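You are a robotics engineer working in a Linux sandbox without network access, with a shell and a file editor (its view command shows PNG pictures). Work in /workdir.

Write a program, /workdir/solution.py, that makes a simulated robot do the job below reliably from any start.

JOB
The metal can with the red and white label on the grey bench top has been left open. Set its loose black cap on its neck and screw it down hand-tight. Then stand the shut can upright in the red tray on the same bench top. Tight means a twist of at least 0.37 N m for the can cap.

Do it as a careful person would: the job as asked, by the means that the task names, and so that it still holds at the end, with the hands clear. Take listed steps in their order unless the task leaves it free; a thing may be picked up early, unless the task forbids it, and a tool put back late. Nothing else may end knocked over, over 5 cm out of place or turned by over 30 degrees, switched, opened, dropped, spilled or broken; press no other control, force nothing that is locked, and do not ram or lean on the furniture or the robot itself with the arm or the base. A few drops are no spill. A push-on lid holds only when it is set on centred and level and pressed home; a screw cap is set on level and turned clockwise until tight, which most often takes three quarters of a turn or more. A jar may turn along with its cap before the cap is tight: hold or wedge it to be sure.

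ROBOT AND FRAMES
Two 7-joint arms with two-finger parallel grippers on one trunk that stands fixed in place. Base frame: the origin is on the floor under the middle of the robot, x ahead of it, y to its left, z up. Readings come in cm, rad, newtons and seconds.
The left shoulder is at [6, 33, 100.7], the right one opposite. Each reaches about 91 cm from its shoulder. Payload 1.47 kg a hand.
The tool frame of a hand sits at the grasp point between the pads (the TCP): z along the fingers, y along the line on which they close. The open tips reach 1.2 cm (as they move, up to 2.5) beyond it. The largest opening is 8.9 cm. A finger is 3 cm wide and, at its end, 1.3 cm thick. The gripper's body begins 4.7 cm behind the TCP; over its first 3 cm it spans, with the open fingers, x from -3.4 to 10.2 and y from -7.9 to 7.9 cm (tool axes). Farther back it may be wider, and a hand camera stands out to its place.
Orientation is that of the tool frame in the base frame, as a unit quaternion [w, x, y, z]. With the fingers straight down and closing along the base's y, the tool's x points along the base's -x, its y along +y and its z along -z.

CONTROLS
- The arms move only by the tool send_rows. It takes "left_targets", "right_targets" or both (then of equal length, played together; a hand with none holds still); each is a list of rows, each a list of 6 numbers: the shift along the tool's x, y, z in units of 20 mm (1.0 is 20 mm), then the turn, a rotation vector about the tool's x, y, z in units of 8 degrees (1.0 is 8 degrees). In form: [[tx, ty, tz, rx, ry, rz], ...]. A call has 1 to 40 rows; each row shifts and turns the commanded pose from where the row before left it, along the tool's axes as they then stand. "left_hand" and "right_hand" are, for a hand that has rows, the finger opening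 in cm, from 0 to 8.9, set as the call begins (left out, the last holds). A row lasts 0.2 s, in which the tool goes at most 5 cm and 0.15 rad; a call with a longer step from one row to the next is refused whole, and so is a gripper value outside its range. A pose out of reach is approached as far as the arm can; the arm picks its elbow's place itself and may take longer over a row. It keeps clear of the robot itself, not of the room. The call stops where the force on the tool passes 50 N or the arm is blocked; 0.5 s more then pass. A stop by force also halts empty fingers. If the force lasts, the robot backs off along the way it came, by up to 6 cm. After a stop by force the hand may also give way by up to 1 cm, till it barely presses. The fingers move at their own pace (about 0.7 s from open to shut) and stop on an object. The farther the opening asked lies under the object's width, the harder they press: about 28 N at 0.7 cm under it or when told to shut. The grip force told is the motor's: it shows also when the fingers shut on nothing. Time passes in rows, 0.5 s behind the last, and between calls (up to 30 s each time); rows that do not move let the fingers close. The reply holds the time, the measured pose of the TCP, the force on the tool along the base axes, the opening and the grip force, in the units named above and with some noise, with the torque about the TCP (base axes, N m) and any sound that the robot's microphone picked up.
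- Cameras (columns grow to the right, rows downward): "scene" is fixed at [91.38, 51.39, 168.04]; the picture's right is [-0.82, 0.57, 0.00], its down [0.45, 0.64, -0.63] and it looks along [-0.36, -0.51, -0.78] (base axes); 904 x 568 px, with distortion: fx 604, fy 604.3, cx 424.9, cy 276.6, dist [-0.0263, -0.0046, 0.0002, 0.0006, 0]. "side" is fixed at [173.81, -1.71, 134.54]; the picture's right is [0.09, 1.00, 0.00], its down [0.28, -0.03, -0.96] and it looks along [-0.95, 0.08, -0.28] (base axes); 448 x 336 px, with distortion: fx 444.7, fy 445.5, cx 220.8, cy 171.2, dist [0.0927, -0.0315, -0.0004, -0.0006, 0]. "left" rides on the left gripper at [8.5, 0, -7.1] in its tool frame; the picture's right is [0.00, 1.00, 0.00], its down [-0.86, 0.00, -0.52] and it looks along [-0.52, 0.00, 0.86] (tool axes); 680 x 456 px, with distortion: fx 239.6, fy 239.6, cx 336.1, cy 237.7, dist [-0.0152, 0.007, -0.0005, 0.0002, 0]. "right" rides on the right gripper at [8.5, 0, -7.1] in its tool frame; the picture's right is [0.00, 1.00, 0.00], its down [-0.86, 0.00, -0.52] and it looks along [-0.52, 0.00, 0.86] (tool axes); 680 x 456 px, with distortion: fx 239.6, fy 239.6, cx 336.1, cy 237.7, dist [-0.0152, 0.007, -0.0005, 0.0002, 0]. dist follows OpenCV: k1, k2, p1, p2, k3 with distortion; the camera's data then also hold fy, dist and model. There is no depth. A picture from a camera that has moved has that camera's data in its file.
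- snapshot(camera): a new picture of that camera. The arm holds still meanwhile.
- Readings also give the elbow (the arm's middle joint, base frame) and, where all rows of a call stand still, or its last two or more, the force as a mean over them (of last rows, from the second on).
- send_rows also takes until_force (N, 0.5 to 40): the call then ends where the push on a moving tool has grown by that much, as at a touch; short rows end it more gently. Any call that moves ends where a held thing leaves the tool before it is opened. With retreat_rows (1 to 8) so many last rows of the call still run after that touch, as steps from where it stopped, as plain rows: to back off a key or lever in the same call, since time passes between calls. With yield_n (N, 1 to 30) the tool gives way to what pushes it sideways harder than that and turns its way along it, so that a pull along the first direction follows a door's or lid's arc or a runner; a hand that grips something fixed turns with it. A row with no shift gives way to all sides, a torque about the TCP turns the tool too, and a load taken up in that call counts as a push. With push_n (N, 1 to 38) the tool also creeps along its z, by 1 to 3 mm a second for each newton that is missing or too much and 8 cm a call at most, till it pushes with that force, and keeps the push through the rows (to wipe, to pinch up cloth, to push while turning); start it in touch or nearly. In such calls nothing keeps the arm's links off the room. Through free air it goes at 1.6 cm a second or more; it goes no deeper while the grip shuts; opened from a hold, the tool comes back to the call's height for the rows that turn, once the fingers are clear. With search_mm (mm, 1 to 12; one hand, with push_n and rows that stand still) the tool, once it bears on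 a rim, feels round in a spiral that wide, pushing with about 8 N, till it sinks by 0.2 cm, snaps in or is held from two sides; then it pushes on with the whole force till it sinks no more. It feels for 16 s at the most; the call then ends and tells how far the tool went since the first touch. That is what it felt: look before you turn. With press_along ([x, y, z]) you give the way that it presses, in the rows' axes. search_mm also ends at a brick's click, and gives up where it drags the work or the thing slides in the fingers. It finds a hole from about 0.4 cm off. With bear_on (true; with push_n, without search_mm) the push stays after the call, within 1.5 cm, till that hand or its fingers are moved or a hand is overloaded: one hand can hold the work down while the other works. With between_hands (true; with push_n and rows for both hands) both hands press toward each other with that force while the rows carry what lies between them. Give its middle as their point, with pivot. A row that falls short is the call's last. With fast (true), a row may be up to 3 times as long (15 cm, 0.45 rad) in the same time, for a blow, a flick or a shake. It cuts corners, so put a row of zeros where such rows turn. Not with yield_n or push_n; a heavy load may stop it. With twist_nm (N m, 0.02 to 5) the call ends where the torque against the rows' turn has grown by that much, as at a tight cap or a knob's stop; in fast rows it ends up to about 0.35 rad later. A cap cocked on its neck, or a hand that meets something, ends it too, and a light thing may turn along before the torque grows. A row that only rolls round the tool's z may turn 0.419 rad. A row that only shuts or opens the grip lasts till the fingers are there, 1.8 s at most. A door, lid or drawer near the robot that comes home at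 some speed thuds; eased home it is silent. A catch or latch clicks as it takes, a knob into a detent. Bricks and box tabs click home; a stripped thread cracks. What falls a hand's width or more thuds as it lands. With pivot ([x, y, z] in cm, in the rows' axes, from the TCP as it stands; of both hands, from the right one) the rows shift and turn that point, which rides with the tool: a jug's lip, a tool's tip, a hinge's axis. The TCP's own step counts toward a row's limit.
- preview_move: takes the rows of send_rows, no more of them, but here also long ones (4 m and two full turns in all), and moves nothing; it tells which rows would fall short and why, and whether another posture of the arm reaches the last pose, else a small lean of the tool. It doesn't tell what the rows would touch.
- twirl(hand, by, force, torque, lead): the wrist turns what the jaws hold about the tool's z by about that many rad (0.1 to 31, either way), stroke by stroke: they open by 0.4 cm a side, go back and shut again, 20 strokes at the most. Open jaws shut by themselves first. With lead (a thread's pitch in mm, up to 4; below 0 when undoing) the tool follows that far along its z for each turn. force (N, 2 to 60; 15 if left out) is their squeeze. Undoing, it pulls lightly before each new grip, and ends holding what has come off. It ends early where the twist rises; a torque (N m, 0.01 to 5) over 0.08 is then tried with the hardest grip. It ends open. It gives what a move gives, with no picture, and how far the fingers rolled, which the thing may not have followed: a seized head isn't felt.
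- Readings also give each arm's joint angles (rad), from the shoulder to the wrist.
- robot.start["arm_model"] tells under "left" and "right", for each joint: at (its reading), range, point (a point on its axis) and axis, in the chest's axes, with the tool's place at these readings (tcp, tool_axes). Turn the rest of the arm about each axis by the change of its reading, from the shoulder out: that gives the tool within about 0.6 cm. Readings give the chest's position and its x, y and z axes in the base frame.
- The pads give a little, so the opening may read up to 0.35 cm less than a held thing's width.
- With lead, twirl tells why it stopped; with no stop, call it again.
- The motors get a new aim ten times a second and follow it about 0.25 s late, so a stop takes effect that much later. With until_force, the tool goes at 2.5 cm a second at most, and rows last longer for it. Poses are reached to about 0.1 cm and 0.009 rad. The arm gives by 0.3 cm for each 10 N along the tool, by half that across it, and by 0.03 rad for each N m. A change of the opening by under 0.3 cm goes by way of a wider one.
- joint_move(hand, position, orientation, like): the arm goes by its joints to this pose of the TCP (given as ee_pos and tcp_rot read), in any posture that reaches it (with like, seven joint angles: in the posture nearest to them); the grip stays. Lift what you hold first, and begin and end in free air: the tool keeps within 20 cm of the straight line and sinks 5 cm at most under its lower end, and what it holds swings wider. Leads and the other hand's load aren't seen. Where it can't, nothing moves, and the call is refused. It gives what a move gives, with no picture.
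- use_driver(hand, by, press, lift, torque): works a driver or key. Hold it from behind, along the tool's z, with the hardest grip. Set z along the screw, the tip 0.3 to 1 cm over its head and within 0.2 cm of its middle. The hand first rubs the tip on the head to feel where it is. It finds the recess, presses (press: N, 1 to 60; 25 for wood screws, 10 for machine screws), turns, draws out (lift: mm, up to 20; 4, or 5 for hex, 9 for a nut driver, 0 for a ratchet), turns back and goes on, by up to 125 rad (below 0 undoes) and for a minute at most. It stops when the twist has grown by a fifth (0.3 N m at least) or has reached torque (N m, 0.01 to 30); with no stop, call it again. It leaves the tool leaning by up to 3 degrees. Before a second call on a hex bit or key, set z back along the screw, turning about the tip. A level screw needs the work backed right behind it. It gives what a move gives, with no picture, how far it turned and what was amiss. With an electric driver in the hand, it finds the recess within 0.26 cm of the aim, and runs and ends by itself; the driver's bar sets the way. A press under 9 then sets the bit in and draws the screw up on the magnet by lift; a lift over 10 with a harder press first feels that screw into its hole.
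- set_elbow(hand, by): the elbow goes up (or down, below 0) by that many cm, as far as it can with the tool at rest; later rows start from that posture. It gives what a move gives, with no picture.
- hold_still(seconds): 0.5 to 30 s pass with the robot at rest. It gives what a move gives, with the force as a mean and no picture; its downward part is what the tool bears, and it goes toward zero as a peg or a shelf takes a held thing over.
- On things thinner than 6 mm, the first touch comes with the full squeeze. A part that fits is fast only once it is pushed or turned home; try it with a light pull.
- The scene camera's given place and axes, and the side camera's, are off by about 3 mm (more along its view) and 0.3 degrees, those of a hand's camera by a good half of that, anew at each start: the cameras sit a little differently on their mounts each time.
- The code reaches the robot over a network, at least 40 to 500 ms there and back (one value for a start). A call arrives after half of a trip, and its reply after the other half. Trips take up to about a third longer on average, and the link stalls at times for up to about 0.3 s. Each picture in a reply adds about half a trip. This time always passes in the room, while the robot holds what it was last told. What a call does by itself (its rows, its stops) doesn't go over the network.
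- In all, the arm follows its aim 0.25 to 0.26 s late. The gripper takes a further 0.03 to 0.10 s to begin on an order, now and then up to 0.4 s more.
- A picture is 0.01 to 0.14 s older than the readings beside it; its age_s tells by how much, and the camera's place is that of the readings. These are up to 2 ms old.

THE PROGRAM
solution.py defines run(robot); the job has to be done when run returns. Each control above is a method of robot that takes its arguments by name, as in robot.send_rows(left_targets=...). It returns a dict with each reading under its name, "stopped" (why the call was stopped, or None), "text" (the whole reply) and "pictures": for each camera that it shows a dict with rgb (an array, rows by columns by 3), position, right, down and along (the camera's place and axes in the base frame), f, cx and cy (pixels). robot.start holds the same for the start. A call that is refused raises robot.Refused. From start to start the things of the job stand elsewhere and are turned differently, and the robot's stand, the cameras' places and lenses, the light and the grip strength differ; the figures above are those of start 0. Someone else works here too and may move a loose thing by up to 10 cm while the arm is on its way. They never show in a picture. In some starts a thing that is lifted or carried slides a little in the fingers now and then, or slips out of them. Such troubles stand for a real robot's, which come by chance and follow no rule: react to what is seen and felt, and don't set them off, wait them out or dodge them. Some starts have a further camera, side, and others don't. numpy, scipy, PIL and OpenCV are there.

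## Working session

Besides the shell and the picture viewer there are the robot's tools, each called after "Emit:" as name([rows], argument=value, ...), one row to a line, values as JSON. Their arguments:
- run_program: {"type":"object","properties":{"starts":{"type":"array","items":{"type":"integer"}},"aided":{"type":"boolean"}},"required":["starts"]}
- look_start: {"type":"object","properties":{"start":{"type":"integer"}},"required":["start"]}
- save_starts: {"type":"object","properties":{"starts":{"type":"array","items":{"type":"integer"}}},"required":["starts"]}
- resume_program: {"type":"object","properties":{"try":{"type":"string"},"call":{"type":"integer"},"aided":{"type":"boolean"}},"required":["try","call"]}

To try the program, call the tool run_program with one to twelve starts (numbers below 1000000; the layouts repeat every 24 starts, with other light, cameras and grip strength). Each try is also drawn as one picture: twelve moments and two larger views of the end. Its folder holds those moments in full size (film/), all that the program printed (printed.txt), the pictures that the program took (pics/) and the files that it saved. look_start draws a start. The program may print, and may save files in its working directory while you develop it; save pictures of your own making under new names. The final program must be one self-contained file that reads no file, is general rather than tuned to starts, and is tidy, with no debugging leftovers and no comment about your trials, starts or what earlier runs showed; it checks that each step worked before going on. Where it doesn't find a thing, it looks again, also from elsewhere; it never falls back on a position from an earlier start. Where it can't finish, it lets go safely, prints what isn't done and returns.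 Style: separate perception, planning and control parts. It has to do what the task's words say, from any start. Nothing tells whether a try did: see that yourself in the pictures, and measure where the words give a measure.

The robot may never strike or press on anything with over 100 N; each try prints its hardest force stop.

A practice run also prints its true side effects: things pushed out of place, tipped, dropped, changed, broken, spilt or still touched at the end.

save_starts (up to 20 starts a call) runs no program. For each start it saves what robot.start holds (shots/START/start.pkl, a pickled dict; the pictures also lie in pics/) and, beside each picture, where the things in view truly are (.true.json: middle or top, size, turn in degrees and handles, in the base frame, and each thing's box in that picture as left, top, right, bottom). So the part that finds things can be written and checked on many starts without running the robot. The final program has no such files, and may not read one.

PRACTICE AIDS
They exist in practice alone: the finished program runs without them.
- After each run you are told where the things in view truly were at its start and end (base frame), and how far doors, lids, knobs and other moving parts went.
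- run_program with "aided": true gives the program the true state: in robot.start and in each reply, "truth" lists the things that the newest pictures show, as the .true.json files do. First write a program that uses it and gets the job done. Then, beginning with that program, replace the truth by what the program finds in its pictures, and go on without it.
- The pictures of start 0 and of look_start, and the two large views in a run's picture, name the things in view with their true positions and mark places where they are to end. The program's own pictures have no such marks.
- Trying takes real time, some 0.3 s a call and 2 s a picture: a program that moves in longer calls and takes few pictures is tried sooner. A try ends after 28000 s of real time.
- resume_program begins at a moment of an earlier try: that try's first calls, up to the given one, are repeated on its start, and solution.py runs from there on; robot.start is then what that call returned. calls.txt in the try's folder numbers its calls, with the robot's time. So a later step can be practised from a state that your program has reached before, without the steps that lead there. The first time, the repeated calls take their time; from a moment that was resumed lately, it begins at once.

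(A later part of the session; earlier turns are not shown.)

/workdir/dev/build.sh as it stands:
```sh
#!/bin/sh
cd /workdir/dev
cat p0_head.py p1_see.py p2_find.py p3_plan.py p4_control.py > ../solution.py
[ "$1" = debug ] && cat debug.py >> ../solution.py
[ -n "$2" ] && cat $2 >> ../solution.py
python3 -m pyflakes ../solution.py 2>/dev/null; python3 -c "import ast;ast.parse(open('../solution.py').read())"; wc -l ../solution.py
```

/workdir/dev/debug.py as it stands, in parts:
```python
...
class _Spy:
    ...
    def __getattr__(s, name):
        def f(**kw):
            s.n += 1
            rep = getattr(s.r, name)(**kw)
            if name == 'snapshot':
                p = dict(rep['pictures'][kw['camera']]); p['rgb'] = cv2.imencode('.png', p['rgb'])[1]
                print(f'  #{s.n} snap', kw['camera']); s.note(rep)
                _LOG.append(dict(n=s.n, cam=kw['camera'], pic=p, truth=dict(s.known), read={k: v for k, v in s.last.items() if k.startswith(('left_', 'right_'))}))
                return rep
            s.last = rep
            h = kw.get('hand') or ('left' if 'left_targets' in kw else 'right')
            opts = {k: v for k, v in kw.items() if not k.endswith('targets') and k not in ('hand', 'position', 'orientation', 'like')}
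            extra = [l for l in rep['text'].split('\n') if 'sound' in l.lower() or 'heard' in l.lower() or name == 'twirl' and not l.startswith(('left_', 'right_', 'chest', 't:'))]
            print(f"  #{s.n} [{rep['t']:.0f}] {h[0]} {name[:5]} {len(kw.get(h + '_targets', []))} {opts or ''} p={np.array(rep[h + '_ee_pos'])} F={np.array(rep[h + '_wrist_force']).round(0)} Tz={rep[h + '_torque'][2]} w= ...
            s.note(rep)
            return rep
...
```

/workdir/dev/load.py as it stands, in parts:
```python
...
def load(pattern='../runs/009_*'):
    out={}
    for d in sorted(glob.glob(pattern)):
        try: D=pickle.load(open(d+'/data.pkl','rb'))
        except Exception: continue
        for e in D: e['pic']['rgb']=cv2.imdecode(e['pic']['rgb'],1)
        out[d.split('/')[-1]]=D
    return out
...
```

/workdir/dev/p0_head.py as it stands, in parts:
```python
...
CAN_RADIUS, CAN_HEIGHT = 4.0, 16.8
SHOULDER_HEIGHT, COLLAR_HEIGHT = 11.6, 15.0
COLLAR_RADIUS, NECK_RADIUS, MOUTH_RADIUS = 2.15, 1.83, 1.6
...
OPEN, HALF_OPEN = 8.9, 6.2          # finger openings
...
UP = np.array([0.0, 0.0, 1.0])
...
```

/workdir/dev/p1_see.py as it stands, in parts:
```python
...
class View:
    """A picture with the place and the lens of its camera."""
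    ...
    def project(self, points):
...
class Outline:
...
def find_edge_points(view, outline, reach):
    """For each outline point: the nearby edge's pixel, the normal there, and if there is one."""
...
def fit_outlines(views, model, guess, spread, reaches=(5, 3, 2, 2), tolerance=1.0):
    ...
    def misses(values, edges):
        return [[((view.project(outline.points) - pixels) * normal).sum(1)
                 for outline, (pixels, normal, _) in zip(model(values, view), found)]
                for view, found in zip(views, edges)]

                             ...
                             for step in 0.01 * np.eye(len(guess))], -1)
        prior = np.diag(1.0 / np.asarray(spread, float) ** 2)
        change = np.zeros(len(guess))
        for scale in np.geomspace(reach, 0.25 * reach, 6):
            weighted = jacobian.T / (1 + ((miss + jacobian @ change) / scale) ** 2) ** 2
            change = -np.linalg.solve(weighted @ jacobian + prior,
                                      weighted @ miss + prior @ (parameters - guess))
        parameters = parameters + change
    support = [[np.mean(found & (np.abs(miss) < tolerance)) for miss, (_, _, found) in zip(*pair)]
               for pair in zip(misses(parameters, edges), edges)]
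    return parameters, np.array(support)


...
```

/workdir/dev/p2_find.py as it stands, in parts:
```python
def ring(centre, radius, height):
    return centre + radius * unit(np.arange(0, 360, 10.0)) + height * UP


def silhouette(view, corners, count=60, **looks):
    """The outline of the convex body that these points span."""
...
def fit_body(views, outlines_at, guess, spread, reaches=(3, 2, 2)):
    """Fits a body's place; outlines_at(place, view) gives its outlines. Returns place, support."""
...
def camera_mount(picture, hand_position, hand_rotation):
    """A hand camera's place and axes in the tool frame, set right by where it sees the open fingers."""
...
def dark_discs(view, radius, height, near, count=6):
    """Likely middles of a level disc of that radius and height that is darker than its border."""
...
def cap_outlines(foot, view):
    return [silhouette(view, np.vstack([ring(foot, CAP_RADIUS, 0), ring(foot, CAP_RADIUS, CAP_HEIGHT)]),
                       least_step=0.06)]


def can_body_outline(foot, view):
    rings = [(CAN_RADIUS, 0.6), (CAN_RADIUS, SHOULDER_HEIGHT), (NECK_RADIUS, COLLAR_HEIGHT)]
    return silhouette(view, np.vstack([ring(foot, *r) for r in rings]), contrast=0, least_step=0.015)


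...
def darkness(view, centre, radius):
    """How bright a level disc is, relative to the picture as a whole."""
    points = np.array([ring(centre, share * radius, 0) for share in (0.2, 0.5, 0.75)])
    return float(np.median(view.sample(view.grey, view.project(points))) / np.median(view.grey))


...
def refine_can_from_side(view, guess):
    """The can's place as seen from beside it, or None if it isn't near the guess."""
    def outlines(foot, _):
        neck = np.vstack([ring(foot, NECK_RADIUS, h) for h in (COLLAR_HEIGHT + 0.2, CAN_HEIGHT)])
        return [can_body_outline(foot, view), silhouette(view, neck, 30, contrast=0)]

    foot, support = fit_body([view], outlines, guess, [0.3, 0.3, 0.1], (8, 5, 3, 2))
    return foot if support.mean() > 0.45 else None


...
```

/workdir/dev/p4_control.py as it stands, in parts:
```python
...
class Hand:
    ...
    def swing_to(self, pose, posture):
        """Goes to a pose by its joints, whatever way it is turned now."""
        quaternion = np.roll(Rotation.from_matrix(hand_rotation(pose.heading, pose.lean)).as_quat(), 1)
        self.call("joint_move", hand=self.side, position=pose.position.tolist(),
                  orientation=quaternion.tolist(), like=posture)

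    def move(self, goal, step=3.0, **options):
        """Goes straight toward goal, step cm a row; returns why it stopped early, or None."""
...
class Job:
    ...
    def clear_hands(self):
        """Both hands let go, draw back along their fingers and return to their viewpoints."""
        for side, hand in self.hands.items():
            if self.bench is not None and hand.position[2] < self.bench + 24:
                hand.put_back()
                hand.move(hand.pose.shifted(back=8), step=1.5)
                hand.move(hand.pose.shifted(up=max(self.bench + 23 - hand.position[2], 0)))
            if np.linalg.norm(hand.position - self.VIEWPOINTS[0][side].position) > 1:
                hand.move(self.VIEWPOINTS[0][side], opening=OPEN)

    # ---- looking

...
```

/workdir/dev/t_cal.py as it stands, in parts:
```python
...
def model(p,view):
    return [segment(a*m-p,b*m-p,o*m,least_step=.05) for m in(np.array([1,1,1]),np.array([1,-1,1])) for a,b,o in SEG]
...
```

Emit:
run_program(starts=[0], aided=true)

```text
start 0: the program ran to its end; ended at 338 s after 234 calls; force stops 0; side effects: none; picture: runs/010_start0/film.png
truly, at the start (base frame, cm): empty cement can middle [78.3, -5.5, 88.4], turned -178.0 degrees; red parts tray middle [73.1, 27.4, 84.2], turned 119.0 degrees
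truly, at the end (base frame, cm): empty cement can middle [65.9, -6.0, 88.4], turned -178.0 degrees; red parts tray middle [73.1, 27.4, 84.2], turned 119.0 degrees; can cap middle [72.0, -20.0, 80.8], turned -90.0 degrees
truly, parts that move: left out button slides from 0 (shut) to 4 (open) mm: -0 at the start, -0 to -0 on the way, -0 at the end
back: the left hand did not get through: out of reach
== clear_hands
  #215 [310] l send_ 3 {'left_hand': 8.9} p=[55.21 -1.01 95.04] F=[-2. -0.  1.] Tz=0.02 w=8.88 q7=-1.5  
  #216 [311] l send_ 6  p=[55.11 -0.95 95.03] F=[ 0.  0. -0.] Tz=-0.04 w=8.88 q7=-1.5  
  #217 [312] l send_ 3  p=[ 55.27  -0.91 102.92] F=[-1.  0.  0.] Tz=0.03 w=8.88 q7=-1.4  
  #218 [316] l send_ 10 {'left_hand': 8.9} p=[ 54.08  23.78 115.97] F=[0. 0. 1.] Tz=0.0 w=8.88 q7=-0.7  
== survey
  #219 [317] r send_ 1  p=[ 53.93 -20.04 115.93] F=[-0. -0. -1.] Tz=0.01 w=8.86 q7=-0.4  
  #220 [318] l send_ 1  p=[ 53.94  24.   115.98] F=[ 0. -1. -0.] Tz=0.0 w=8.88 q7=-0.7  
  #221 snap right
  #222 snap left
      find_tray -> Tray(centre=array([73.25, 27.49, 80.01]), heading=np.float64(119.49433415299698)) (0.2s)
      find_thing -> [66.02 -5.99 80.02] (0.9s)
      find_thing -> [ 71.96 -19.93  80.02] (0.7s)
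      read_scene -> Scene(bench=np.float64(80.019002546239), edge=60.0, tray=Tray(centre=array([73.25, 27.49, 80.01]), heading=np.float64(119.49433415299698)), can=array([66.02, -5.99, 80.02]), cap=array([ 71.96, -19.93,  80.02])) (1.8s)
== hold_can
  #223 [324] l send_ 10 {'left_hand': 8.9} p=[ 53.14   0.12 102.74] F=[-1. -1.  0.] Tz=-0.02 w=8.88 q7=-1.5  
  #224 [325] l send_ 1 {'left_hand': 8.9} p=[ 53.4   -0.22 102.64] F=[ 0.  0. -0.] Tz=0.02 w=8.88 q7=-1.5  
  #225 snap left
      refine_can_from_side -> [65.86 -5.91 79.68] (0.0s)
  #226 [327] l send_ 5 {'left_hand': 8.9} p=[55.28 -0.85 95.38] F=[ 0. -0. -1.] Tz=0.05 w=8.88 q7=-1.5  
  #227 [328] l send_ 3 {'left_hand': 8.9} p=[55.26 -0.86 95.38] F=[0. 1. 0.] Tz=0.04 w=8.88 q7=-1.5  
  #228 [329] l send_ 3 {'left_hand': 8.9} p=[55.26 -0.85 95.38] F=[-0.  0.  0.] Tz=0.02 w=8.88 q7=-1.5  
  #229 [330] l send_ 3 {'left_hand': 8.9} p=[55.26 -0.85 95.38] F=[ 1.  0. -0.] Tz=-0.01 w=8.88 q7=-1.5  
  #230 [331] l send_ 3 {'left_hand': 8.9} p=[55.26 -0.85 95.38] F=[-1. -1.  0.] Tz=0.02 w=8.88 q7=-1.5  
Setback: the left hand did not get through: out of reach
== clear_hands
  #231 [332] l send_ 3 {'left_hand': 8.9} p=[55.27 -0.85 95.38] F=[ 1. -0.  1.] Tz=-0.01 w=8.88 q7=-1.5  
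  #232 [333] l send_ 6  p=[55.16 -0.79 95.38] F=[ 1. -0. -0.] Tz=-0.01 w=8.88 q7=-1.5  
  #233 [335] l send_ 3  p=[ 55.32  -0.83 103.05] F=[ 0.  1. -0.] Tz=-0.01 w=8.88 q7=-1.4  
  #234 [338] l send_ 10 {'left_hand': 8.9} p=[ 53.8   24.15 115.95] F=[0. 0. 1.] Tz=-0.02 w=8.88 q7=-0.7  
Not done: the cap is not screwed tight, and the can does not stand shut in the tray.
```

```bash
cd /workdir; head -70 runs/010_start0/printed.txt; wc -l dev/p*.py; python3 - <<'EOF'
import pickle
s=pickle.load(open('shots/0/start.pkl','rb'))
print(s['arm_model']['left']); print(s['arm_model']['right'])
EOF
```

```text
        TRUE ment can [78.3, -5.5, 88.4] 0 -178.0
        TRUE rts tray [73.1, 27.4, 84.2] 0 119.0
  #1 [3] r joint 0  p=[ 54.02 -20.01 116.05] F=[ 1. -0.  0.] Tz=0.01 w=8.89 q7=-0.4  
        TRUE can cap [72.0, -20.0, 80.8] 0 -90.0
  #2 [7] l joint 0  p=[ 54.06  24.   115.99] F=[-0.  0.  1.] Tz=0.01 w=8.88 q7=-0.3  
== survey
  #3 [8] r send_ 1  p=[ 53.98 -19.97 115.91] F=[ 0.  0. -0.] Tz=0.01 w=8.89 q7=-0.4  
  #4 [9] l send_ 1  p=[ 53.97  24.02 115.99] F=[ 0.  0. -1.] Tz=0.0 w=8.88 q7=-0.3  
  #5 snap right
  #6 snap left
      find_tray -> Tray(centre=array([73.25, 27.52, 79.9 ]), heading=np.float64(119.26692663960054)) (0.2s)
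      find_thing -> [78.45 -5.62 79.9 ] (0.8s)
      find_bench_height -> 80.019002546239 (1.1s)
      find_tray -> Tray(centre=array([73.23, 27.5 , 79.94]), heading=np.float64(119.32928698898233)) (0.3s)
      find_thing -> [78.35 -5.5  80.02] (0.8s)
      find_thing -> [ 71.97 -19.94  80.02] (0.7s)
      read_scene -> Scene(bench=np.float64(80.019002546239), edge=60.0, tray=Tray(centre=array([73.23, 27.5 , 79.94]), heading=np.float64(119.32928698898233)), can=array([78.35, -5.5 , 80.02]), cap=array([ 71.97, -19.94,  80.02])) (1.8s)
== move_can
  #7 [19] r send_ 10 {'right_hand': 8.9} p=[ 75.59  -6.67 105.45] F=[-0. -1.  1.] Tz=-0.02 w=8.89 q7=0.2  
  #8 snap right
      find_thing -> [78.3  -5.52 80.02] (0.2s)
  #9 [20] r send_ 2  p=[ 76.02  -6.41 102.44] F=[-0.  0. -1.] Tz=0.02 w=8.89 q7=0.3  
  #10 [24] r send_ 6 {'until_force': 4} p=[77.93 -5.59 97.8 ] F=[ 0.  0. -0.] Tz=0.0 w=8.89 q7=0.3  
  #11 [26] r send_ 4 {'right_hand': 0.0} p=[77.94 -5.6  97.82] F=[ 0. -0.  1.] Tz=-0.02 w=3.51 q7=0.3  
  #12 [27] r send_ 3  p=[77.93 -5.69 99.05] F=[ 0. -0. -0.] Tz=0.01 w=3.51 q7=0.3  
        TRUE ment can [78.3, -5.5, 89.6] 1 -178.0
  #13 [28] r send_ 1  p=[77.93 -5.69 99.26] F=[-0. -1. -1.] Tz=-0.02 w=3.51 q7=0.3  
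        TRUE ment can [78.3, -5.6, 89.8] 0 -178.0
  #14 [31] r send_ 9  p=[65.76 -6.23 99.07] F=[-0.  0. -1.] Tz=-0.02 w=3.51 q7=0.4  
        TRUE ment can [66.1, -6.1, 89.6] 0 -178.0
  #15 [32] r send_ 1 {'until_force': 4} p=[65.61 -6.12 99.25] F=[-0.  0. -1.] Tz=0.01 w=3.51 q7=0.4  
        TRUE ment can [66.0, -5.9, 89.8] 0 -178.0
  #16 [34] r send_ 7 {'until_force': 3} p=[65.58 -6.01 97.83] F=[-0.  0.  0.] Tz=0.0 w=3.51 q7=0.4 stopped in row 7 (right hand): the force on the tool changed by as much as was asked; the commanded pose now lies on the row's line, as far along as the tool go 
        TRUE ment can [65.9, -5.9, 88.4] 0 -178.0
  #17 [36] r send_ 3 {'right_hand': 6.2} p=[65.53 -6.12 97.82] F=[ 0. -1. -0.] Tz=-0.01 w=6.14 q7=0.4  
== clear_hands
  #18 [38] r send_ 3 {'right_hand': 8.9} p=[65.53 -6.12 97.82] F=[-1.  0. -1.] Tz=0.01 w=8.88 q7=0.4  
  #19 [40] r send_ 6  p=[ 62.55  -7.39 104.99] F=[-0. -0.  0.] Tz=0.01 w=8.88 q7=0.3  
  #20 [41] r send_ 1  p=[ 62.57  -7.36 104.99] F=[ 0. -1. -1.] Tz=0.01 w=8.88 q7=0.3  
  #21 [43] r send_ 7 {'right_hand': 8.9} p=[ 53.84 -19.99 115.91] F=[ 0. -0. -0.] Tz=-0.01 w=8.88 q7=-0.4  
== survey
  #22 [44] r send_ 1  p=[ 53.95 -20.03 116.04] F=[-1. -0. -0.] Tz=0.01 w=8.88 q7=-0.4  
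  #23 [45] l send_ 1  p=[ 53.97  24.03 115.98] F=[-0. -1. -1.] Tz=0.02 w=8.88 q7=-0.3  
  #24 snap right
  #25 snap left
      find_tray -> Tray(centre=array([73.17, 27.45, 79.98]), heading=np.float64(119.38901462207566)) (0.2s)
      find_thing -> [65.89 -5.87 80.02] (0.8s)
      find_thing -> [ 71.88 -19.93  80.02] (0.5s)
      read_scene -> Scene(bench=np.float64(80.019002546239), edge=60.0, tray=Tray(centre=array([73.17, 27.45, 79.98]), heading=np.float64(119.38901462207566)), can=array([65.89, -5.87, 80.02]), cap=array([ 71.88, -19.93,  80.02])) (1.5s)
== hold_can
  #26 [50] l send_ 10 {'left_hand': 8.9} p=[ 53.17  -0.18 102.75] F=[ 0. -1. -0.] Tz=0.02 w=8.88 q7=-0.2  
  #27 [51] l send_ 1 {'left_hand': 8.9} p=[ 53.36   0.03 102.71] F=[0. 0. 0.] Tz=-0.01 w=8.88 q7=-0.2  
  #28 snap left
      refine_can_from_side -> [65.96 -5.86 79.69] (0.0s)
  #29 [53] l send_ 5 {'left_hand': 8.9} p=[57.   -1.48 88.23] F=[-0.  0. -0.] Tz=0.02 w=8.88 q7=-0.2  
  #30 [54] l send_ 1 {'left_hand': 8.9} p=[56.91 -1.69 88.23] F=[ 0. -0.  0.] Tz=0.0 w=8.88 q7=-0.2  
  #31 snap left
      refine_can_from_side -> [65.93 -5.87 79.83] (0.0s)
  #32 [56] l send_ 2  p=[59.59 -2.86 87.67] F=[-0. -0.  0.] Tz=-0.01 w=8.88 q7=-0.2  
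  #33 [59] l send_ 8 {'until_force': 4} p=[65.87 -5.97 86.84] F=[ 0. -0. -0.] Tz=0.01 w=8.88 q7=-0.2  
  #34 [61] l send_ 4 {'left_hand': 0.0} p=[65.85 -5.96 86.83] F=[-0. -1.  1.] Tz=0.0 w=7.87 q7=-0.2  
        TRUE ment can [65.9, -6.0, 88.4] 0 -178.0
== take_cap
  #35 [63] r send_ 8 {'right_hand': 6.2} p=[ 70.5  -20.21 102.58] F=[1. 0. 1.] Tz=-0.02 w=6.17 q7=0.2  
  #36 snap right
      find_thing -> [ 72.04 -20.18  80.02] (0.1s)
  #37 [66] r send_ 8  p=[ 72.02 -20.15  87.28] F=[1. 0. 0.] Tz=0.02 w=6.17 q7=0.2  
  #38 snap right
      find_thing -> None (0.1s)
Setback: the cap is no longer where it was
   51 dev/p0_head.py
  123 dev/p1_see.py
  268 dev/p2_find.py
  267 dev/p3_plan.py
  375 dev/p4_control.py
   33 dev/prof.py
 1117 total
{'at': [0.78313, -0.23946, -0.15359, 1.58389, -0.03718, 1.79402, -2.51624], 'range': [[-3.05433, 3.05433], [-2.02458, 2.05949], [-3.05433, 3.05433], [-0.05236, 3.15905], [-3.05433, 3.05433], [-1.65806, 3.10669], [-3.05433, 3.05433]], 'point': [[6.0, 33.0, 0.0], [6.0, 33.0, 0.0], [1.08, 37.9, 28.46], [5.21, 34.92, 29.69], [31.07, 16.6, 44.83], [31.07, 16.6, 44.83], [37.23, 12.14, 35.14]], 'axis': [[0.0, 0.0, -1.0], [0.7055, 0.7087, 0.0], [0.1681, -0.1673, -0.9715], [0.5919, 0.8052, -0.0363], [-0.7905, 0.571, -0.2215], [0.5856, 0.8106, 0.0], [-0.0001, 0.0, 1.0]], 'slides': [False, False, False, False, False, False, False], 'tcp': [37.23, 12.14, 20.16], 'tool_axes': [[-1.0, 0.0002, -0.0001], [0.0002, 1.0, 0.0], [0.0001, 0.0, -1.0]]}
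{'at': [1.00915, -0.28955, -0.32917, 1.66051, -0.09407, 1.75493, -2.46598], 'range': [[-3.05433, 3.05433], [-2.02458, 2.05949], [-3.05433, 3.05433], [-0.05236, 3.15905], [-3.05433, 3.05433], [-1.65806, 3.10669], [-3.05433, 3.05433]], 'point': [[6.0, -33.0, 0.0], [6.0, -33.0, 0.0], [1.55, -40.08, 28.08], [5.52, -36.95, 29.5], [31.15, -17.35, 43.36], [31.15, -17.35, 43.36], [37.08, -12.6, 33.66]], 'axis': [[0.0, 0.0, 1.0], [-0.8464, 0.5326, 0.0], [-0.152, -0.2416, 0.9584], [-0.636, 0.7662, 0.0923], [0.7672, 0.6147, 0.1831], [-0.6253, 0.7804, -0.0001], [0.0001, 0.0, -1.0]], 'slides': [False, False, False, False, False, False, False], 'tcp': [37.08, -12.6, 18.68], 'tool_axes': [[-1.0, 0.0002, -0.0001], [0.0002, 1.0, 0.0], [0.0001, 0.0, -1.0]]}
```

View /workdir/runs/010_start0/film.png

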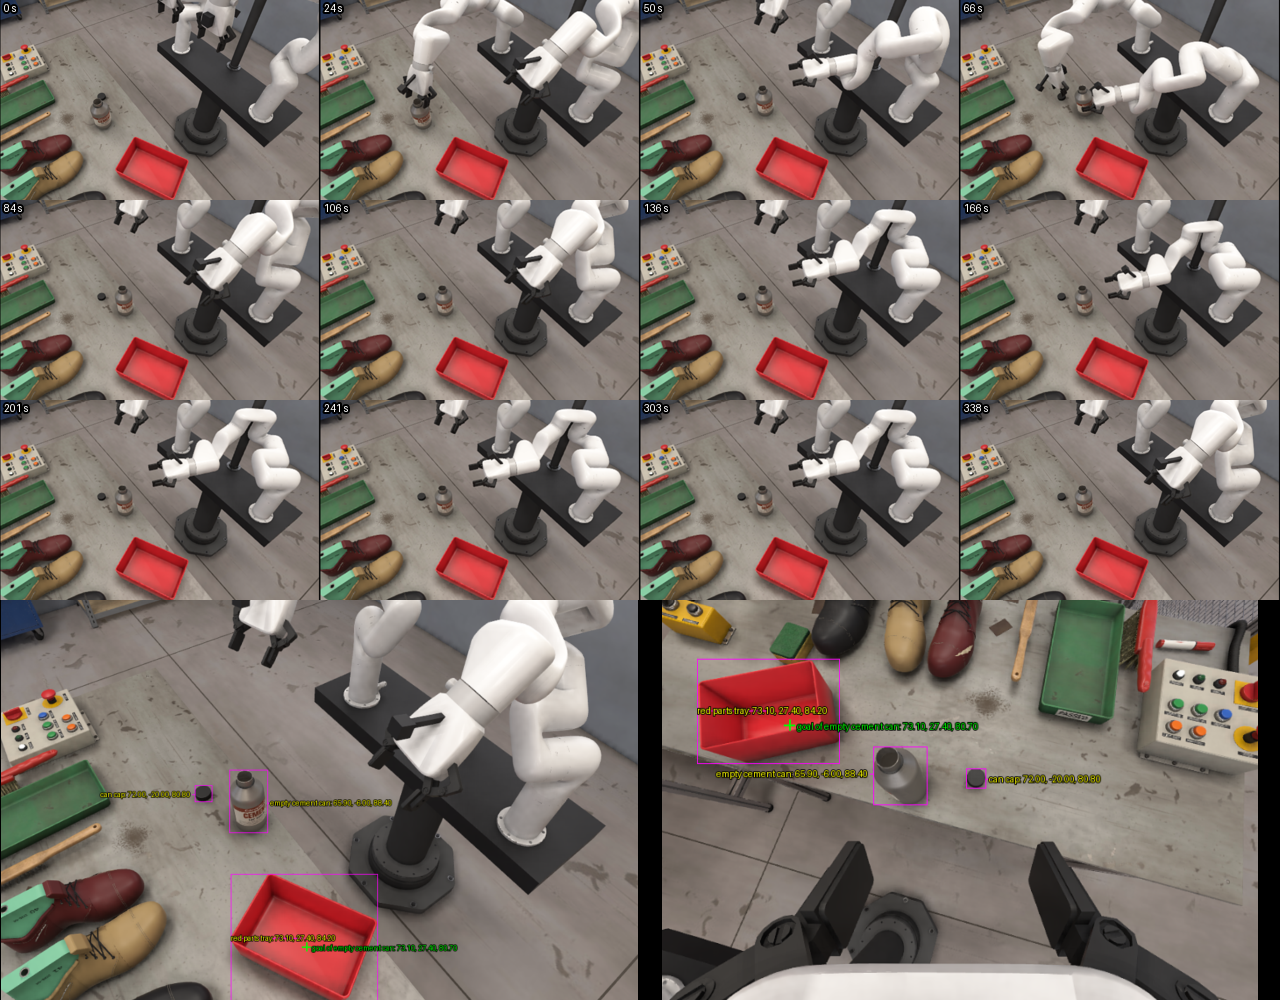

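```bash
cd /workdir/dev; cat > dl.py <<'EOF'
import pickle,glob,cv2,numpy as np,json,sys
exec(open('/workdir/dev/p0_head.py').read()+open('/workdir/dev/p1_see.py').read()+open('/workdir/dev/p2_find.py').read()+open('/workdir/dev/p3_plan.py').read())
np.set_printoptions(precision=2,suppress=True,linewidth=150)
def Rof(read,h):
    return Rotation.from_quat(np.roll(read[h+'_tcp_rot'],-1)).as_matrix()
class Run:
    def __init__(s,name):
        D=pickle.load(open(glob.glob(f'/workdir/runs/{name}')[0]+'/data.pkl','rb')); s.start=D['start']; s.log={e['n']:e for e in D['log']}
        s.mount={h:camera_mount(s.start['pictures'][h],np.array(s.start[h+'_ee_pos']),Rof(s.start,h)) for h in ('left','right')}
    def view(s,n):
        e=s.log[n]; p=dict(e['pic']); p['rgb']=cv2.imdecode(p['rgb'],1); h=e['cam']
        if h not in s.mount: return View(p)
        R=Rof(e['read'],h); m=s.mount[h]
        return View(p,np.array(e['read'][h+'_ee_pos'])+R@m[0],m[1]@R.T)
    def tcp(s,n): e=s.log[n]; return np.array(e['read'][e['cam']+'_ee_pos'])
    def true(s,n,name):
        for k,t in s.log[n]['truth'].items():
            if name in k: return t
def draw(view,outlines,box=None,scale=3,reach=3):
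    im=cv2.resize(view.rgb[...,::-1],None,fx=scale,fy=scale,interpolation=cv2.INTER_CUBIC)
    for o in outlines:
        px=view.project(o.points); e,_,f=find_edge_points(view,o,reach)
        for a,b,ok in zip(px,e,f):
            cv2.circle(im,tuple(((a+.5)*scale).astype(int)),1,(0,255,0),-1)
            if ok: cv2.circle(im,tuple(((b+.5)*scale).astype(int)),1,(0,0,255),-1)
    if box is not None:
        c=view.project(box[0]); r=box[1]
        im=cv2.getRectSubPix(im,(2*r*scale,2*r*scale),tuple(map(float,(c+.5)*scale)))
    return im
EOF
cat > t1.py <<'EOF'
from dl import *
r=Run('010_start0'); ims=[]
for n in (36,38):
    v=r.view(n); f=np.array([72,-20,80.])
    print(dark_discs(v,2.1,81,f)); 
    foot,s=fit_body([v],cap_outlines,f,[1,1,.01]); print(foot,s,darkness(v,foot+UP,2.1))
    ims.append(draw(v,cap_outlines(f,v),(f,100)))
for n in (28,31):
    v=r.view(n); f=np.array([65.9,-5.9,80.])
    neck = np.vstack([ring(f, NECK_RADIUS, h) for h in (COLLAR_HEIGHT + 0.2, CAN_HEIGHT)])
    ims.append(cv2.resize(draw(v,[can_body_outline(f, v), silhouette(v, neck, 30, contrast=0)],(f+10*UP,170)),(600,600),interpolation=cv2.INTER_AREA))
cv2.imwrite('../pics/z.png',np.vstack([np.hstack(ims[:2]),np.hstack(ims[2:])]))
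EOF
python3 t1.py
```

```text
[array([ 72.12, -20.24,  81.  ]), array([ 57.48, -33.8 ,  81.  ]), array([ 58.92, -18.08,  81.  ]), array([61.08, -9.68, 81.  ]), array([61.56, -7.4 , 81.  ]), array([71.16, -8.24, 81.  ])]
[ 72.04 -20.18  80.  ] [[1.]] 0.5085489749908447
[array([ 72.48, -19.88,  81.  ]), array([ 62.52, -32.48,  81.  ]), array([ 58.44, -13.88,  81.  ]), array([ 64.32, -14.72,  81.  ]), array([ 61.92, -30.08,  81.  ]), array([ 66.84, -27.68,  81.  ])]
[ 71.93 -20.01  80.  ] [[0.58]] 0.32418325543403625
```

View /workdir/pics/z.png

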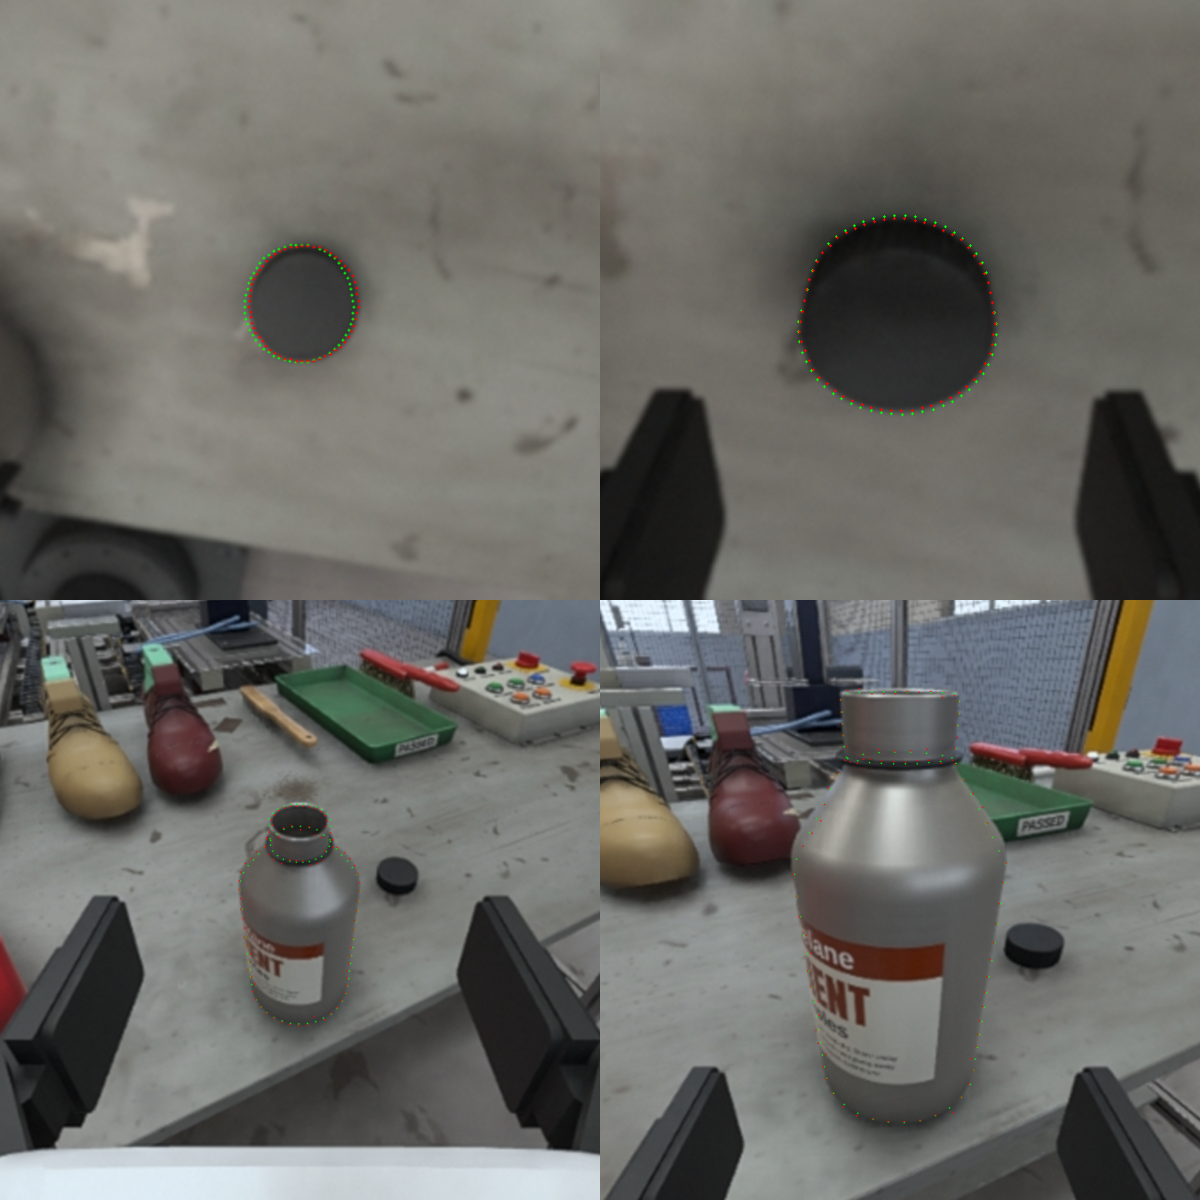

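```bash
cd /workdir/dev && python3 - <<'EOF'
s=open('p1_see.py').read()
s=s.replace('''    support = [[np.mean(found & (np.abs(miss) < tolerance)) for miss, (_, _, found) in zip(*pair)]
               for pair in zip(misses(parameters, edges), edges)]
    return parameters, np.array(support)
''','''    support = []
    for view, view_misses, view_edges in zip(views, misses(parameters, edges), edges):
        distance = np.linalg.norm(model(parameters, view)[0].points.mean(0) - view.position)
        slack = max(tolerance, 0.12 * view.focal[0] / distance)
        support.append([np.mean(found & (np.abs(miss) < slack))
                        for miss, (_, _, found) in zip(view_misses, view_edges)])
    return parameters, np.array(support)
''')
open('p1_see.py','w').write(s)
s=open('p2_find.py').read()
s=s.replace("[0.3, 0.3, 0.1], (8, 5, 3, 2))","[0.3, 0.3, 0.01], (8, 5, 3, 2))")
open('p2_find.py','w').write(s)
s=open('p4_control.py').read()
s=s.replace('''            if np.linalg.norm(hand.position - self.VIEWPOINTS[0][side].position) > 1:
                hand.move(self.VIEWPOINTS[0][side], opening=OPEN)
''','''            if np.linalg.norm(hand.position - self.VIEWPOINTS[0][side].position) > 1:
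                hand.move(self.VIEWPOINTS[0][side], opening=OPEN)
                hand.swing_to(self.VIEWPOINTS[0][side], self.POSTURE)
''')
open('p4_control.py','w').write(s)
s=open('debug.py').read()
s=s.replace("q7={rep[h + '_joint angles'][6]:.1f}","q={np.array(rep[h + '_joint angles']).round(1) if name == 'joint_move' else round(rep[h + '_joint angles'][6], 1)}").replace("[:160]","[:90]")
open('debug.py','w').write(s)
EOF
./build.sh debug
```

```text
1143 ../solution.py
```

Emit:
run_program(starts=[0], aided=true)

```text
start 0: the program ran to its end; ended at 900 s after 487 calls; force stops 0; side effects: stock tipped; stock was dropped, not set down; picture: runs/011_start0/film.png
truly, at the start (base frame, cm): empty cement can middle [78.3, -5.5, 88.4], turned -178.0 degrees; red parts tray middle [73.1, 27.4, 84.2], turned 119.0 degrees
truly, at the end (base frame, cm): empty cement can middle [79.0, 23.2, 88.6], turned -152.0 degrees; red parts tray middle [73.3, 27.4, 84.2], turned 119.0 degrees; can cap middle [84.5, 20.6, 93.8], turned 81.0 degrees
truly, parts that move: left out button slides from 0 (shut) to 4 (open) mm: -0 at the start, -0 to -0 on the way, -0 at the end; enabling button slides from 0 (shut) to 4 (open) mm: -0 at the start, -0 to -0 on the way, -0 at the end
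 80.01]), heading=np.float64(119.3370631967913)) (0.4s)
      find_thing -> None (1.7s)
      find_thing -> None (2.7s)
      read_scene -> None (4.7s)
Setback: could not find the can, its cap or the tray
== clear_hands
  #468 [860] r send_ 8 {'right_hand': 8.9} p=[ 54.02 -20.22 116.18] F=[-0. -1.  0.] Tz=0.02 w=8.89 q=-0.3  
  #469 [862] r joint 0  p=[ 54.02 -19.95 115.98] F=[ 0.  0. -1.] Tz=0.0 w=8.89 q=[-0.5 -0.5  0.6  2.2  0.5  0.7 -0.4]  
  #470 [864] l send_ 6 {'left_hand': 8.9} p=[ 54.    24.14 116.21] F=[ 1. -0.  1.] Tz=0.0 w=8.85 q=-0.5  
  #471 [865] l joint 0  p=[ 53.98  23.94 116.04] F=[0. 0. 0.] Tz=0.02 w=8.85 q=[-0.5 -0.5  0.5  2.2  0.5  0.7 -0.3]  
== survey
  #472 [866] r send_ 1  p=[ 54.03 -19.99 116.02] F=[0. 0. 1.] Tz=0.01 w=8.89 q=-0.4  
  #473 [867] l send_ 1  p=[ 54.06  24.03 116.05] F=[0. 0. 1.] Tz=0.0 w=8.85 q=-0.4  
  #474 snap right
  #475 snap left
      find_tray -> Tray(centre=array([73.42, 27.54, 80.02]), heading=np.float64(119.58360588367874)) (0.4s)
      find_thing -> None (0.8s)
      find_thing -> None (1.3s)
      read_scene -> None (2.6s)
  #476 [873] r send_ 6  p=[ 65.85 -31.87 116.13] F=[ 1.  0. -1.] Tz=-0.02 w=8.89 q=-0.3  
  #477 [875] l send_ 6  p=[ 65.97  11.81 116.11] F=[-0. -1. -0.] Tz=-0.02 w=8.85 q=0.4  
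  #478 snap right
  #479 snap left
      find_tray -> Tray(centre=array([73.43, 27.48, 80.05]), heading=np.float64(119.50428919879766)) (0.3s)
      find_thing -> None (1.6s)
      find_thing -> None (1.6s)
      read_scene -> None (3.5s)
  #480 [882] r send_ 9  p=[ 72.17  -8.   116.04] F=[-0.  0. -0.] Tz=-0.04 w=8.89 q=0.4  
  #481 [885] l send_ 9  p=[ 66.11  36.12 115.79] F=[ 0. -1. -0.] Tz=0.04 w=8.85 q=-0.1  
  #482 snap right
  #483 snap left
      find_tray -> Tray(centre=array([73.41, 27.54, 80.  ]), heading=np.float64(119.43371752823093)) (0.4s)
      find_thing -> None (3.6s)
      find_thing -> None (2.9s)
      read_scene -> None (6.9s)
Setback: could not find the can, its cap or the tray
== clear_hands
  #484 [896] r send_ 8 {'right_hand': 8.9} p=[ 53.87 -20.14 115.93] F=[0. 1. 0.] Tz=0.02 w=8.89 q=-0.3  
  #485 [897] r joint 0  p=[ 54.06 -19.98 115.98] F=[-0. -1. -0.] Tz=-0.01 w=8.89 q=[-0.5 -0.5  0.6  2.2  0.6  0.7 -0.4]  
  #486 [899] l send_ 6 {'left_hand': 8.9} p=[ 54.03  24.21 116.04] F=[-0.  0.  0.] Tz=0.0 w=8.85 q=-0.4  
  #487 [900] l joint 0  p=[ 53.97  24.   116.08] F=[-1. -0.  1.] Tz=0.03 w=8.85 q=[-0.5 -0.6  0.5  2.2  0.5  0.7 -0.3]  
Not done: the can does not stand shut in the tray.
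```

```bash
cd /workdir; awk '/== take_cap/{p=1} p' runs/011_start0/printed.txt | grep -v "read_scene\|find_tray" | head -120 | cut -c1-260
```

```text
== take_cap
  #37 [63] r send_ 8 {'right_hand': 6.2} p=[ 70.53 -20.38 102.35] F=[ 1. -1.  1.] Tz=0.0 w=6.17 q=0.2  
  #38 snap right
      find_thing -> [ 72.11 -20.13  80.11] (0.1s)
  #39 [66] r send_ 8  p=[ 71.89 -19.92  87.76] F=[ 0.  1. -1.] Tz=-0.01 w=6.17 q=0.2  
  #40 [67] r send_ 1  p=[ 72.2  -20.23  87.56] F=[ 0. -0. -0.] Tz=0.0 w=6.17 q=0.3  
  #41 snap right
      find_thing -> None (0.1s)
Setback: the cap is no longer where it was
== clear_hands
  #42 [69] r send_ 3 {'right_hand': 8.9} p=[ 72.18 -20.19  87.51] F=[-0.  0.  0.] Tz=0.01 w=8.87 q=0.3  
  #43 [72] r send_ 6  p=[ 72.17 -20.16  95.49] F=[ 0. -1. -1.] Tz=0.02 w=8.87 q=0.2  
  #44 [73] r send_ 3  p=[ 72.08 -20.09 101.5 ] F=[-1.  1.  0.] Tz=0.02 w=8.87 q=0.1  
  #45 [76] r send_ 8 {'right_hand': 8.9} p=[ 54.25 -19.84 115.93] F=[-0. -1.  1.] Tz=0.02 w=8.87 q=-0.4  
        TRUE ment can [66.1, -6.0, 88.4] 0 -178.0
  #46 [78] r joint 0  p=[ 54.05 -19.94 116.01] F=[0. 0. 1.] Tz=0.0 w=8.87 q=[-0.5 -0.5  0.6  2.2  0.6  0.7 -0.4]  
        TRUE ment can [66.1, -5.9, 88.4] 0 -178.0
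  #47 [79] l send_ 3 {'left_hand': 8.9} p=[66.22 -5.99 87.13] F=[0. 0. 0.] Tz=0.0 w=8.87 q=-0.2  
  #48 [81] l send_ 6  p=[58.94 -2.61 88.17] F=[-1.  0.  0.] Tz=-0.01 w=8.87 q=-0.2  
  #49 [83] l send_ 5  p=[ 58.73  -2.57 102.99] F=[ 0.  0. -0.] Tz=0.0 w=8.87 q=-0.3  
  #50 [87] l send_ 10 {'left_hand': 8.9} p=[ 54.1   24.08 115.9 ] F=[-0. -0.  0.] Tz=-0.02 w=8.87 q=-3.1  
  #51 [91] l joint 0  p=[ 53.98  23.99 116.02] F=[ 0. -0. -1.] Tz=0.02 w=8.87 q=[-0.5 -0.6  0.5  2.2  0.5  0.7 -0.4]  
== survey
  #52 [93] r send_ 1  p=[ 54.02 -20.02 116.  ] F=[-0.  1. -1.] Tz=0.01 w=8.87 q=-0.4  
  #53 [94] l send_ 1  p=[ 54.    24.12 115.98] F=[-0.  0.  0.] Tz=0.02 w=8.87 q=-0.3  
  #54 snap right
  #55 snap left
      find_thing -> [66.21 -5.83 80.11] (0.6s)
      find_thing -> [ 71.89 -19.86  80.11] (0.5s)
== hold_can
  #56 [99] l send_ 10 {'left_hand': 8.9} p=[ 53.65  -0.09 103.  ] F=[0. 1. 0.] Tz=-0.02 w=8.87 q=-0.2  
  #57 [100] l send_ 1 {'left_hand': 8.9} p=[ 53.6    0.07 102.67] F=[-0.  0.  0.] Tz=0.0 w=8.87 q=-0.2  
  #58 snap left
      refine_can_from_side -> [65.67 -5.68 80.11] (0.0s)
  #59 [102] l send_ 5 {'left_hand': 8.9} p=[57.33 -1.85 88.29] F=[-0.  0.  1.] Tz=-0.01 w=8.87 q=-0.2  
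  #60 [103] l send_ 1 {'left_hand': 8.9} p=[57.17 -1.55 88.26] F=[ 0. -0.  1.] Tz=0.0 w=8.87 q=-0.2  
  #61 snap left
      refine_can_from_side -> [66.09 -5.89 80.08] (0.0s)
  #62 [104] l send_ 1  p=[59.74 -2.92 87.81] F=[-0. -0. -0.] Tz=-0.01 w=8.87 q=-0.2  
  #63 [105] l send_ 1  p=[59.74 -2.89 88.03] F=[-0. -0.  0.] Tz=0.02 w=8.87 q=-0.2  
  #64 [106] l send_ 1  p=[59.83 -2.96 87.97] F=[-0.  1. -0.] Tz=0.02 w=8.87 q=-0.2  
  #65 [110] l send_ 7 {'until_force': 4} p=[66.09 -5.99 87.05] F=[ 1.  0. -0.] Tz=0.01 w=8.87 q=-0.2  
  #66 [112] l send_ 4 {'left_hand': 0.0} p=[66.06 -6.01 87.12] F=[0. 0. 0.] Tz=0.0 w=7.9 q=-0.2  
        TRUE ment can [66.1, -6.0, 88.4] 0 -178.0
== take_cap
  #67 [114] r send_ 8 {'right_hand': 6.2} p=[ 70.44 -20.53 102.51] F=[ 0. -1.  2.] Tz=0.03 w=6.17 q=0.2  
  #68 snap right
      find_thing -> [ 72.09 -20.01  80.11] (0.1s)
  #69 [117] r send_ 8  p=[ 72.14 -19.79  87.37] F=[ 0. -1.  0.] Tz=0.02 w=6.17 q=0.3  
  #70 [118] r send_ 1  p=[ 72.1  -20.02  87.6 ] F=[-1. -0. -1.] Tz=-0.03 w=6.17 q=0.3  
  #71 snap right
      find_thing -> None (0.1s)
Setback: the cap is no longer where it was
== clear_hands
  #72 [120] r send_ 3 {'right_hand': 8.9} p=[ 72.11 -20.02  87.59] F=[-1.  0.  0.] Tz=0.0 w=8.89 q=0.3  
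  #73 [122] r send_ 6  p=[ 71.99 -20.03  95.71] F=[ 0. -0. -0.] Tz=0.02 w=8.89 q=0.2  
  #74 [124] r send_ 3  p=[ 71.96 -19.91 101.87] F=[ 0.  0. -0.] Tz=0.0 w=8.89 q=0.1  
  #75 [127] r send_ 8 {'right_hand': 8.9} p=[ 53.95 -20.15 115.94] F=[ 0. -0. -0.] Tz=0.02 w=8.89 q=-0.4  
  #76 [128] r joint 0  p=[ 54.08 -19.98 115.98] F=[-1.  0.  0.] Tz=0.0 w=8.89 q=[-0.5 -0.5  0.6  2.2  0.6  0.7 -0.4]  
        TRUE ment can [66.2, -6.0, 88.4] 0 -178.0
  #77 [130] l send_ 3 {'left_hand': 8.9} p=[66.09 -5.98 87.11] F=[ 1. -0.  0.] Tz=-0.01 w=8.88 q=-0.2  
  #78 [132] l send_ 6  p=[58.94 -2.58 88.2 ] F=[ 0. -1. -0.] Tz=-0.01 w=8.88 q=-0.2  
  #79 [133] l send_ 5  p=[ 58.91  -2.77 103.07] F=[ 0. -0. -1.] Tz=-0.02 w=8.88 q=-0.3  
  #80 [138] l send_ 11 {'left_hand': 8.9} p=[ 54.03  24.2  116.22] F=[-0.  0. -0.] Tz=-0.01 w=8.88 q=-3.1  
  #81 [142] l joint 0  p=[ 54.    24.09 115.92] F=[-0. -0. -0.] Tz=0.03 w=8.88 q=[-0.5 -0.6  0.5  2.2  0.5  0.7 -0.4]  
== survey
  #82 [143] r send_ 1  p=[ 53.97 -20.02 116.02] F=[-0.  0. -1.] Tz=0.0 w=8.89 q=-0.4  
  #83 [145] l send_ 1  p=[ 54.02  23.79 115.97] F=[ 0. -0.  0.] Tz=0.01 w=8.88 q=-0.4  
  #84 snap right
  #85 snap left
      find_thing -> [66.14 -5.95 80.11] (0.7s)
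      find_thing -> [ 71.88 -19.94  80.11] (0.6s)
== hold_can
  #86 [150] l send_ 10 {'left_hand': 8.9} p=[ 53.58   0.04 102.72] F=[-0. -0.  0.] Tz=0.0 w=8.88 q=-0.2  
  #87 snap left
      refine_can_from_side -> [65.55 -5.82 80.11] (0.0s)
  #88 [152] l send_ 5 {'left_hand': 8.9} p=[57.3  -1.78 88.61] F=[-0.  0.  0.] Tz=0.01 w=8.88 q=-0.2  
  #89 [153] l send_ 1 {'left_hand': 8.9} p=[57.17 -1.71 88.27] F=[0. 0. 0.] Tz=-0.01 w=8.88 q=-0.2  
  #90 snap left
      refine_can_from_side -> [66.14 -5.97 80.09] (0.0s)
  #91 [155] l send_ 2  p=[59.69 -3.13 87.86] F=[ 0.  0. -0.] Tz=0.03 w=8.88 q=-0.2  
  #92 [156] l send_ 1  p=[59.96 -3.01 87.91] F=[ 1.  1. -1.] Tz=-0.03 w=8.88 q=-0.2  
  #93 [156] l send_ 1  p=[59.75 -3.02 87.93] F=[-0.  0. -1.] Tz=0.02 w=8.88 q=-0.2  
  #94 [160] l send_ 8 {'until_force': 4} p=[66.24 -5.85 86.98] F=[-0.  0.  0.] Tz=-0.01 w=8.88 q=-0.2  
  #95 [161] l send_ 1 {'until_force': 4} p=[66.12 -6.04 87.12] F=[-0.  1. -0.] Tz=0.02 w=8.88 q=-0.2  
  #96 [163] l send_ 4 {'left_hand': 0.0} p=[66.09 -6.05 87.12] F=[-1.  0. -1.] Tz=0.04 w=7.87 q=-0.2  
        TRUE ment can [66.1, -6.1, 88.4] 0 -179.0
== take_cap
  #97 [165] r send_ 8 {'right_hand': 6.2} p=[ 70.43 -20.23 102.56] F=[ 0. -1.  2.] Tz=-0.01 w=6.17 q=0.2  
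  #98 snap right
        TRUE ment can [66.2, -6.0, 88.4] 0 -179.0
      find_thing -> [ 72.09 -19.91  80.11] (0.1s)
  #99 [169] r send_ 8  p=[ 72.05 -19.94  87.43] F=[-0.  0.  0.] Tz=-0.01 w=6.17 q=0.3  
        TRUE ment can [66.1, -6.1, 88.4] 0 -179.0
  #100 snap right
      find_thing -> None (0.1s)
Setback: the cap is no longer where it was
== clear_hands
  #101 [171] r send_ 3 {'right_hand': 8.9} p=[ 72.06 -19.94  87.5 ] F=[ 0. -0.  0.] Tz=0.01 w=8.86 q=0.3  
  #102 [173] r send_ 6  p=[ 72.06 -19.93  95.46] F=[ 0. -1. -1.] Tz=-0.02 w=8.86 q=0.2  
  #103 [175] r send_ 3  p=[ 71.91 -19.95 101.43] F=[-0. -0.  1.] Tz=0.0 w=8.86 q=0.1  
  #104 [178] r send_ 8 {'right_hand': 8.9} p=[ 54.03 -19.88 115.9 ] F=[ 0.  0. -0.] Tz=-0.02 w=8.86 q=-0.4  
        TRUE ment can [66.2, -6.1, 88.4] 0 -179.0
  #105 [180] r joint 0  p=[ 53.97 -19.99 115.99] F=[-1. -0. -1.] Tz=-0.03 w=8.86 q=[-0.5 -0.5  0.6  2.2  0.6  0.7 -0.4]  
  #106 [182] l send_ 3 {'left_hand': 8.9} p=[66.13 -6.03 87.12] F=[ 0. -0.  0.] Tz=0.0 w=8.85 q=-0.2  
  #107 [184] l send_ 6  p=[58.84 -2.78 88.17] F=[ 0. -0.  0.] Tz=0.01 w=8.85 q=-0.2  
  #108 [185] l send_ 5  p=[ 58.85  -2.82 103.08] F=[-1.  0. -0.] Tz=0.0 w=8.85 q=-0.3  
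  #109 [189] l send_ 11 {'left_hand': 8.9} p=[ 54.08  24.08 116.07] F=[-1. -0. -0.] Tz=0.02 w=8.85 q=-3.1  
  #110 [193] l joint 0  p=[ 53.99  24.05 116.  ] F=[-0. -1. -1.] Tz=-0.02 w=8.85 q=[-0.5 -0.6  0.5  2.2  0.5  0.7 -0.4]  
== survey
  #111 [194] r send_ 1  p=[ 54.   -19.99 115.97] F=[ 1.  0. -0.] Tz=-0.03 w=8.86 q=-0.4  
  #112 [195] l send_ 1  p=[ 53.99  24.   115.96] F=[ 0. -1. -0.] Tz=0.06 w=8.85 q=-0.3  
  #113 snap right
  #114 snap left
      find_thing -> [66.14 -5.92 80.11] (0.9s)
      find_thing -> [ 71.95 -19.95  80.11] (0.7s)
== hold_can
  #115 [201] l send_ 10 {'left_hand': 8.9} p=[ 53.65  -0.13 102.8 ] F=[-0.  0.  0.] Tz=0.02 w=8.85 q=-0.3  
  #116 snap left
      refine_can_from_side -> [65.6  -5.92 80.1 ] (0.0s)
```

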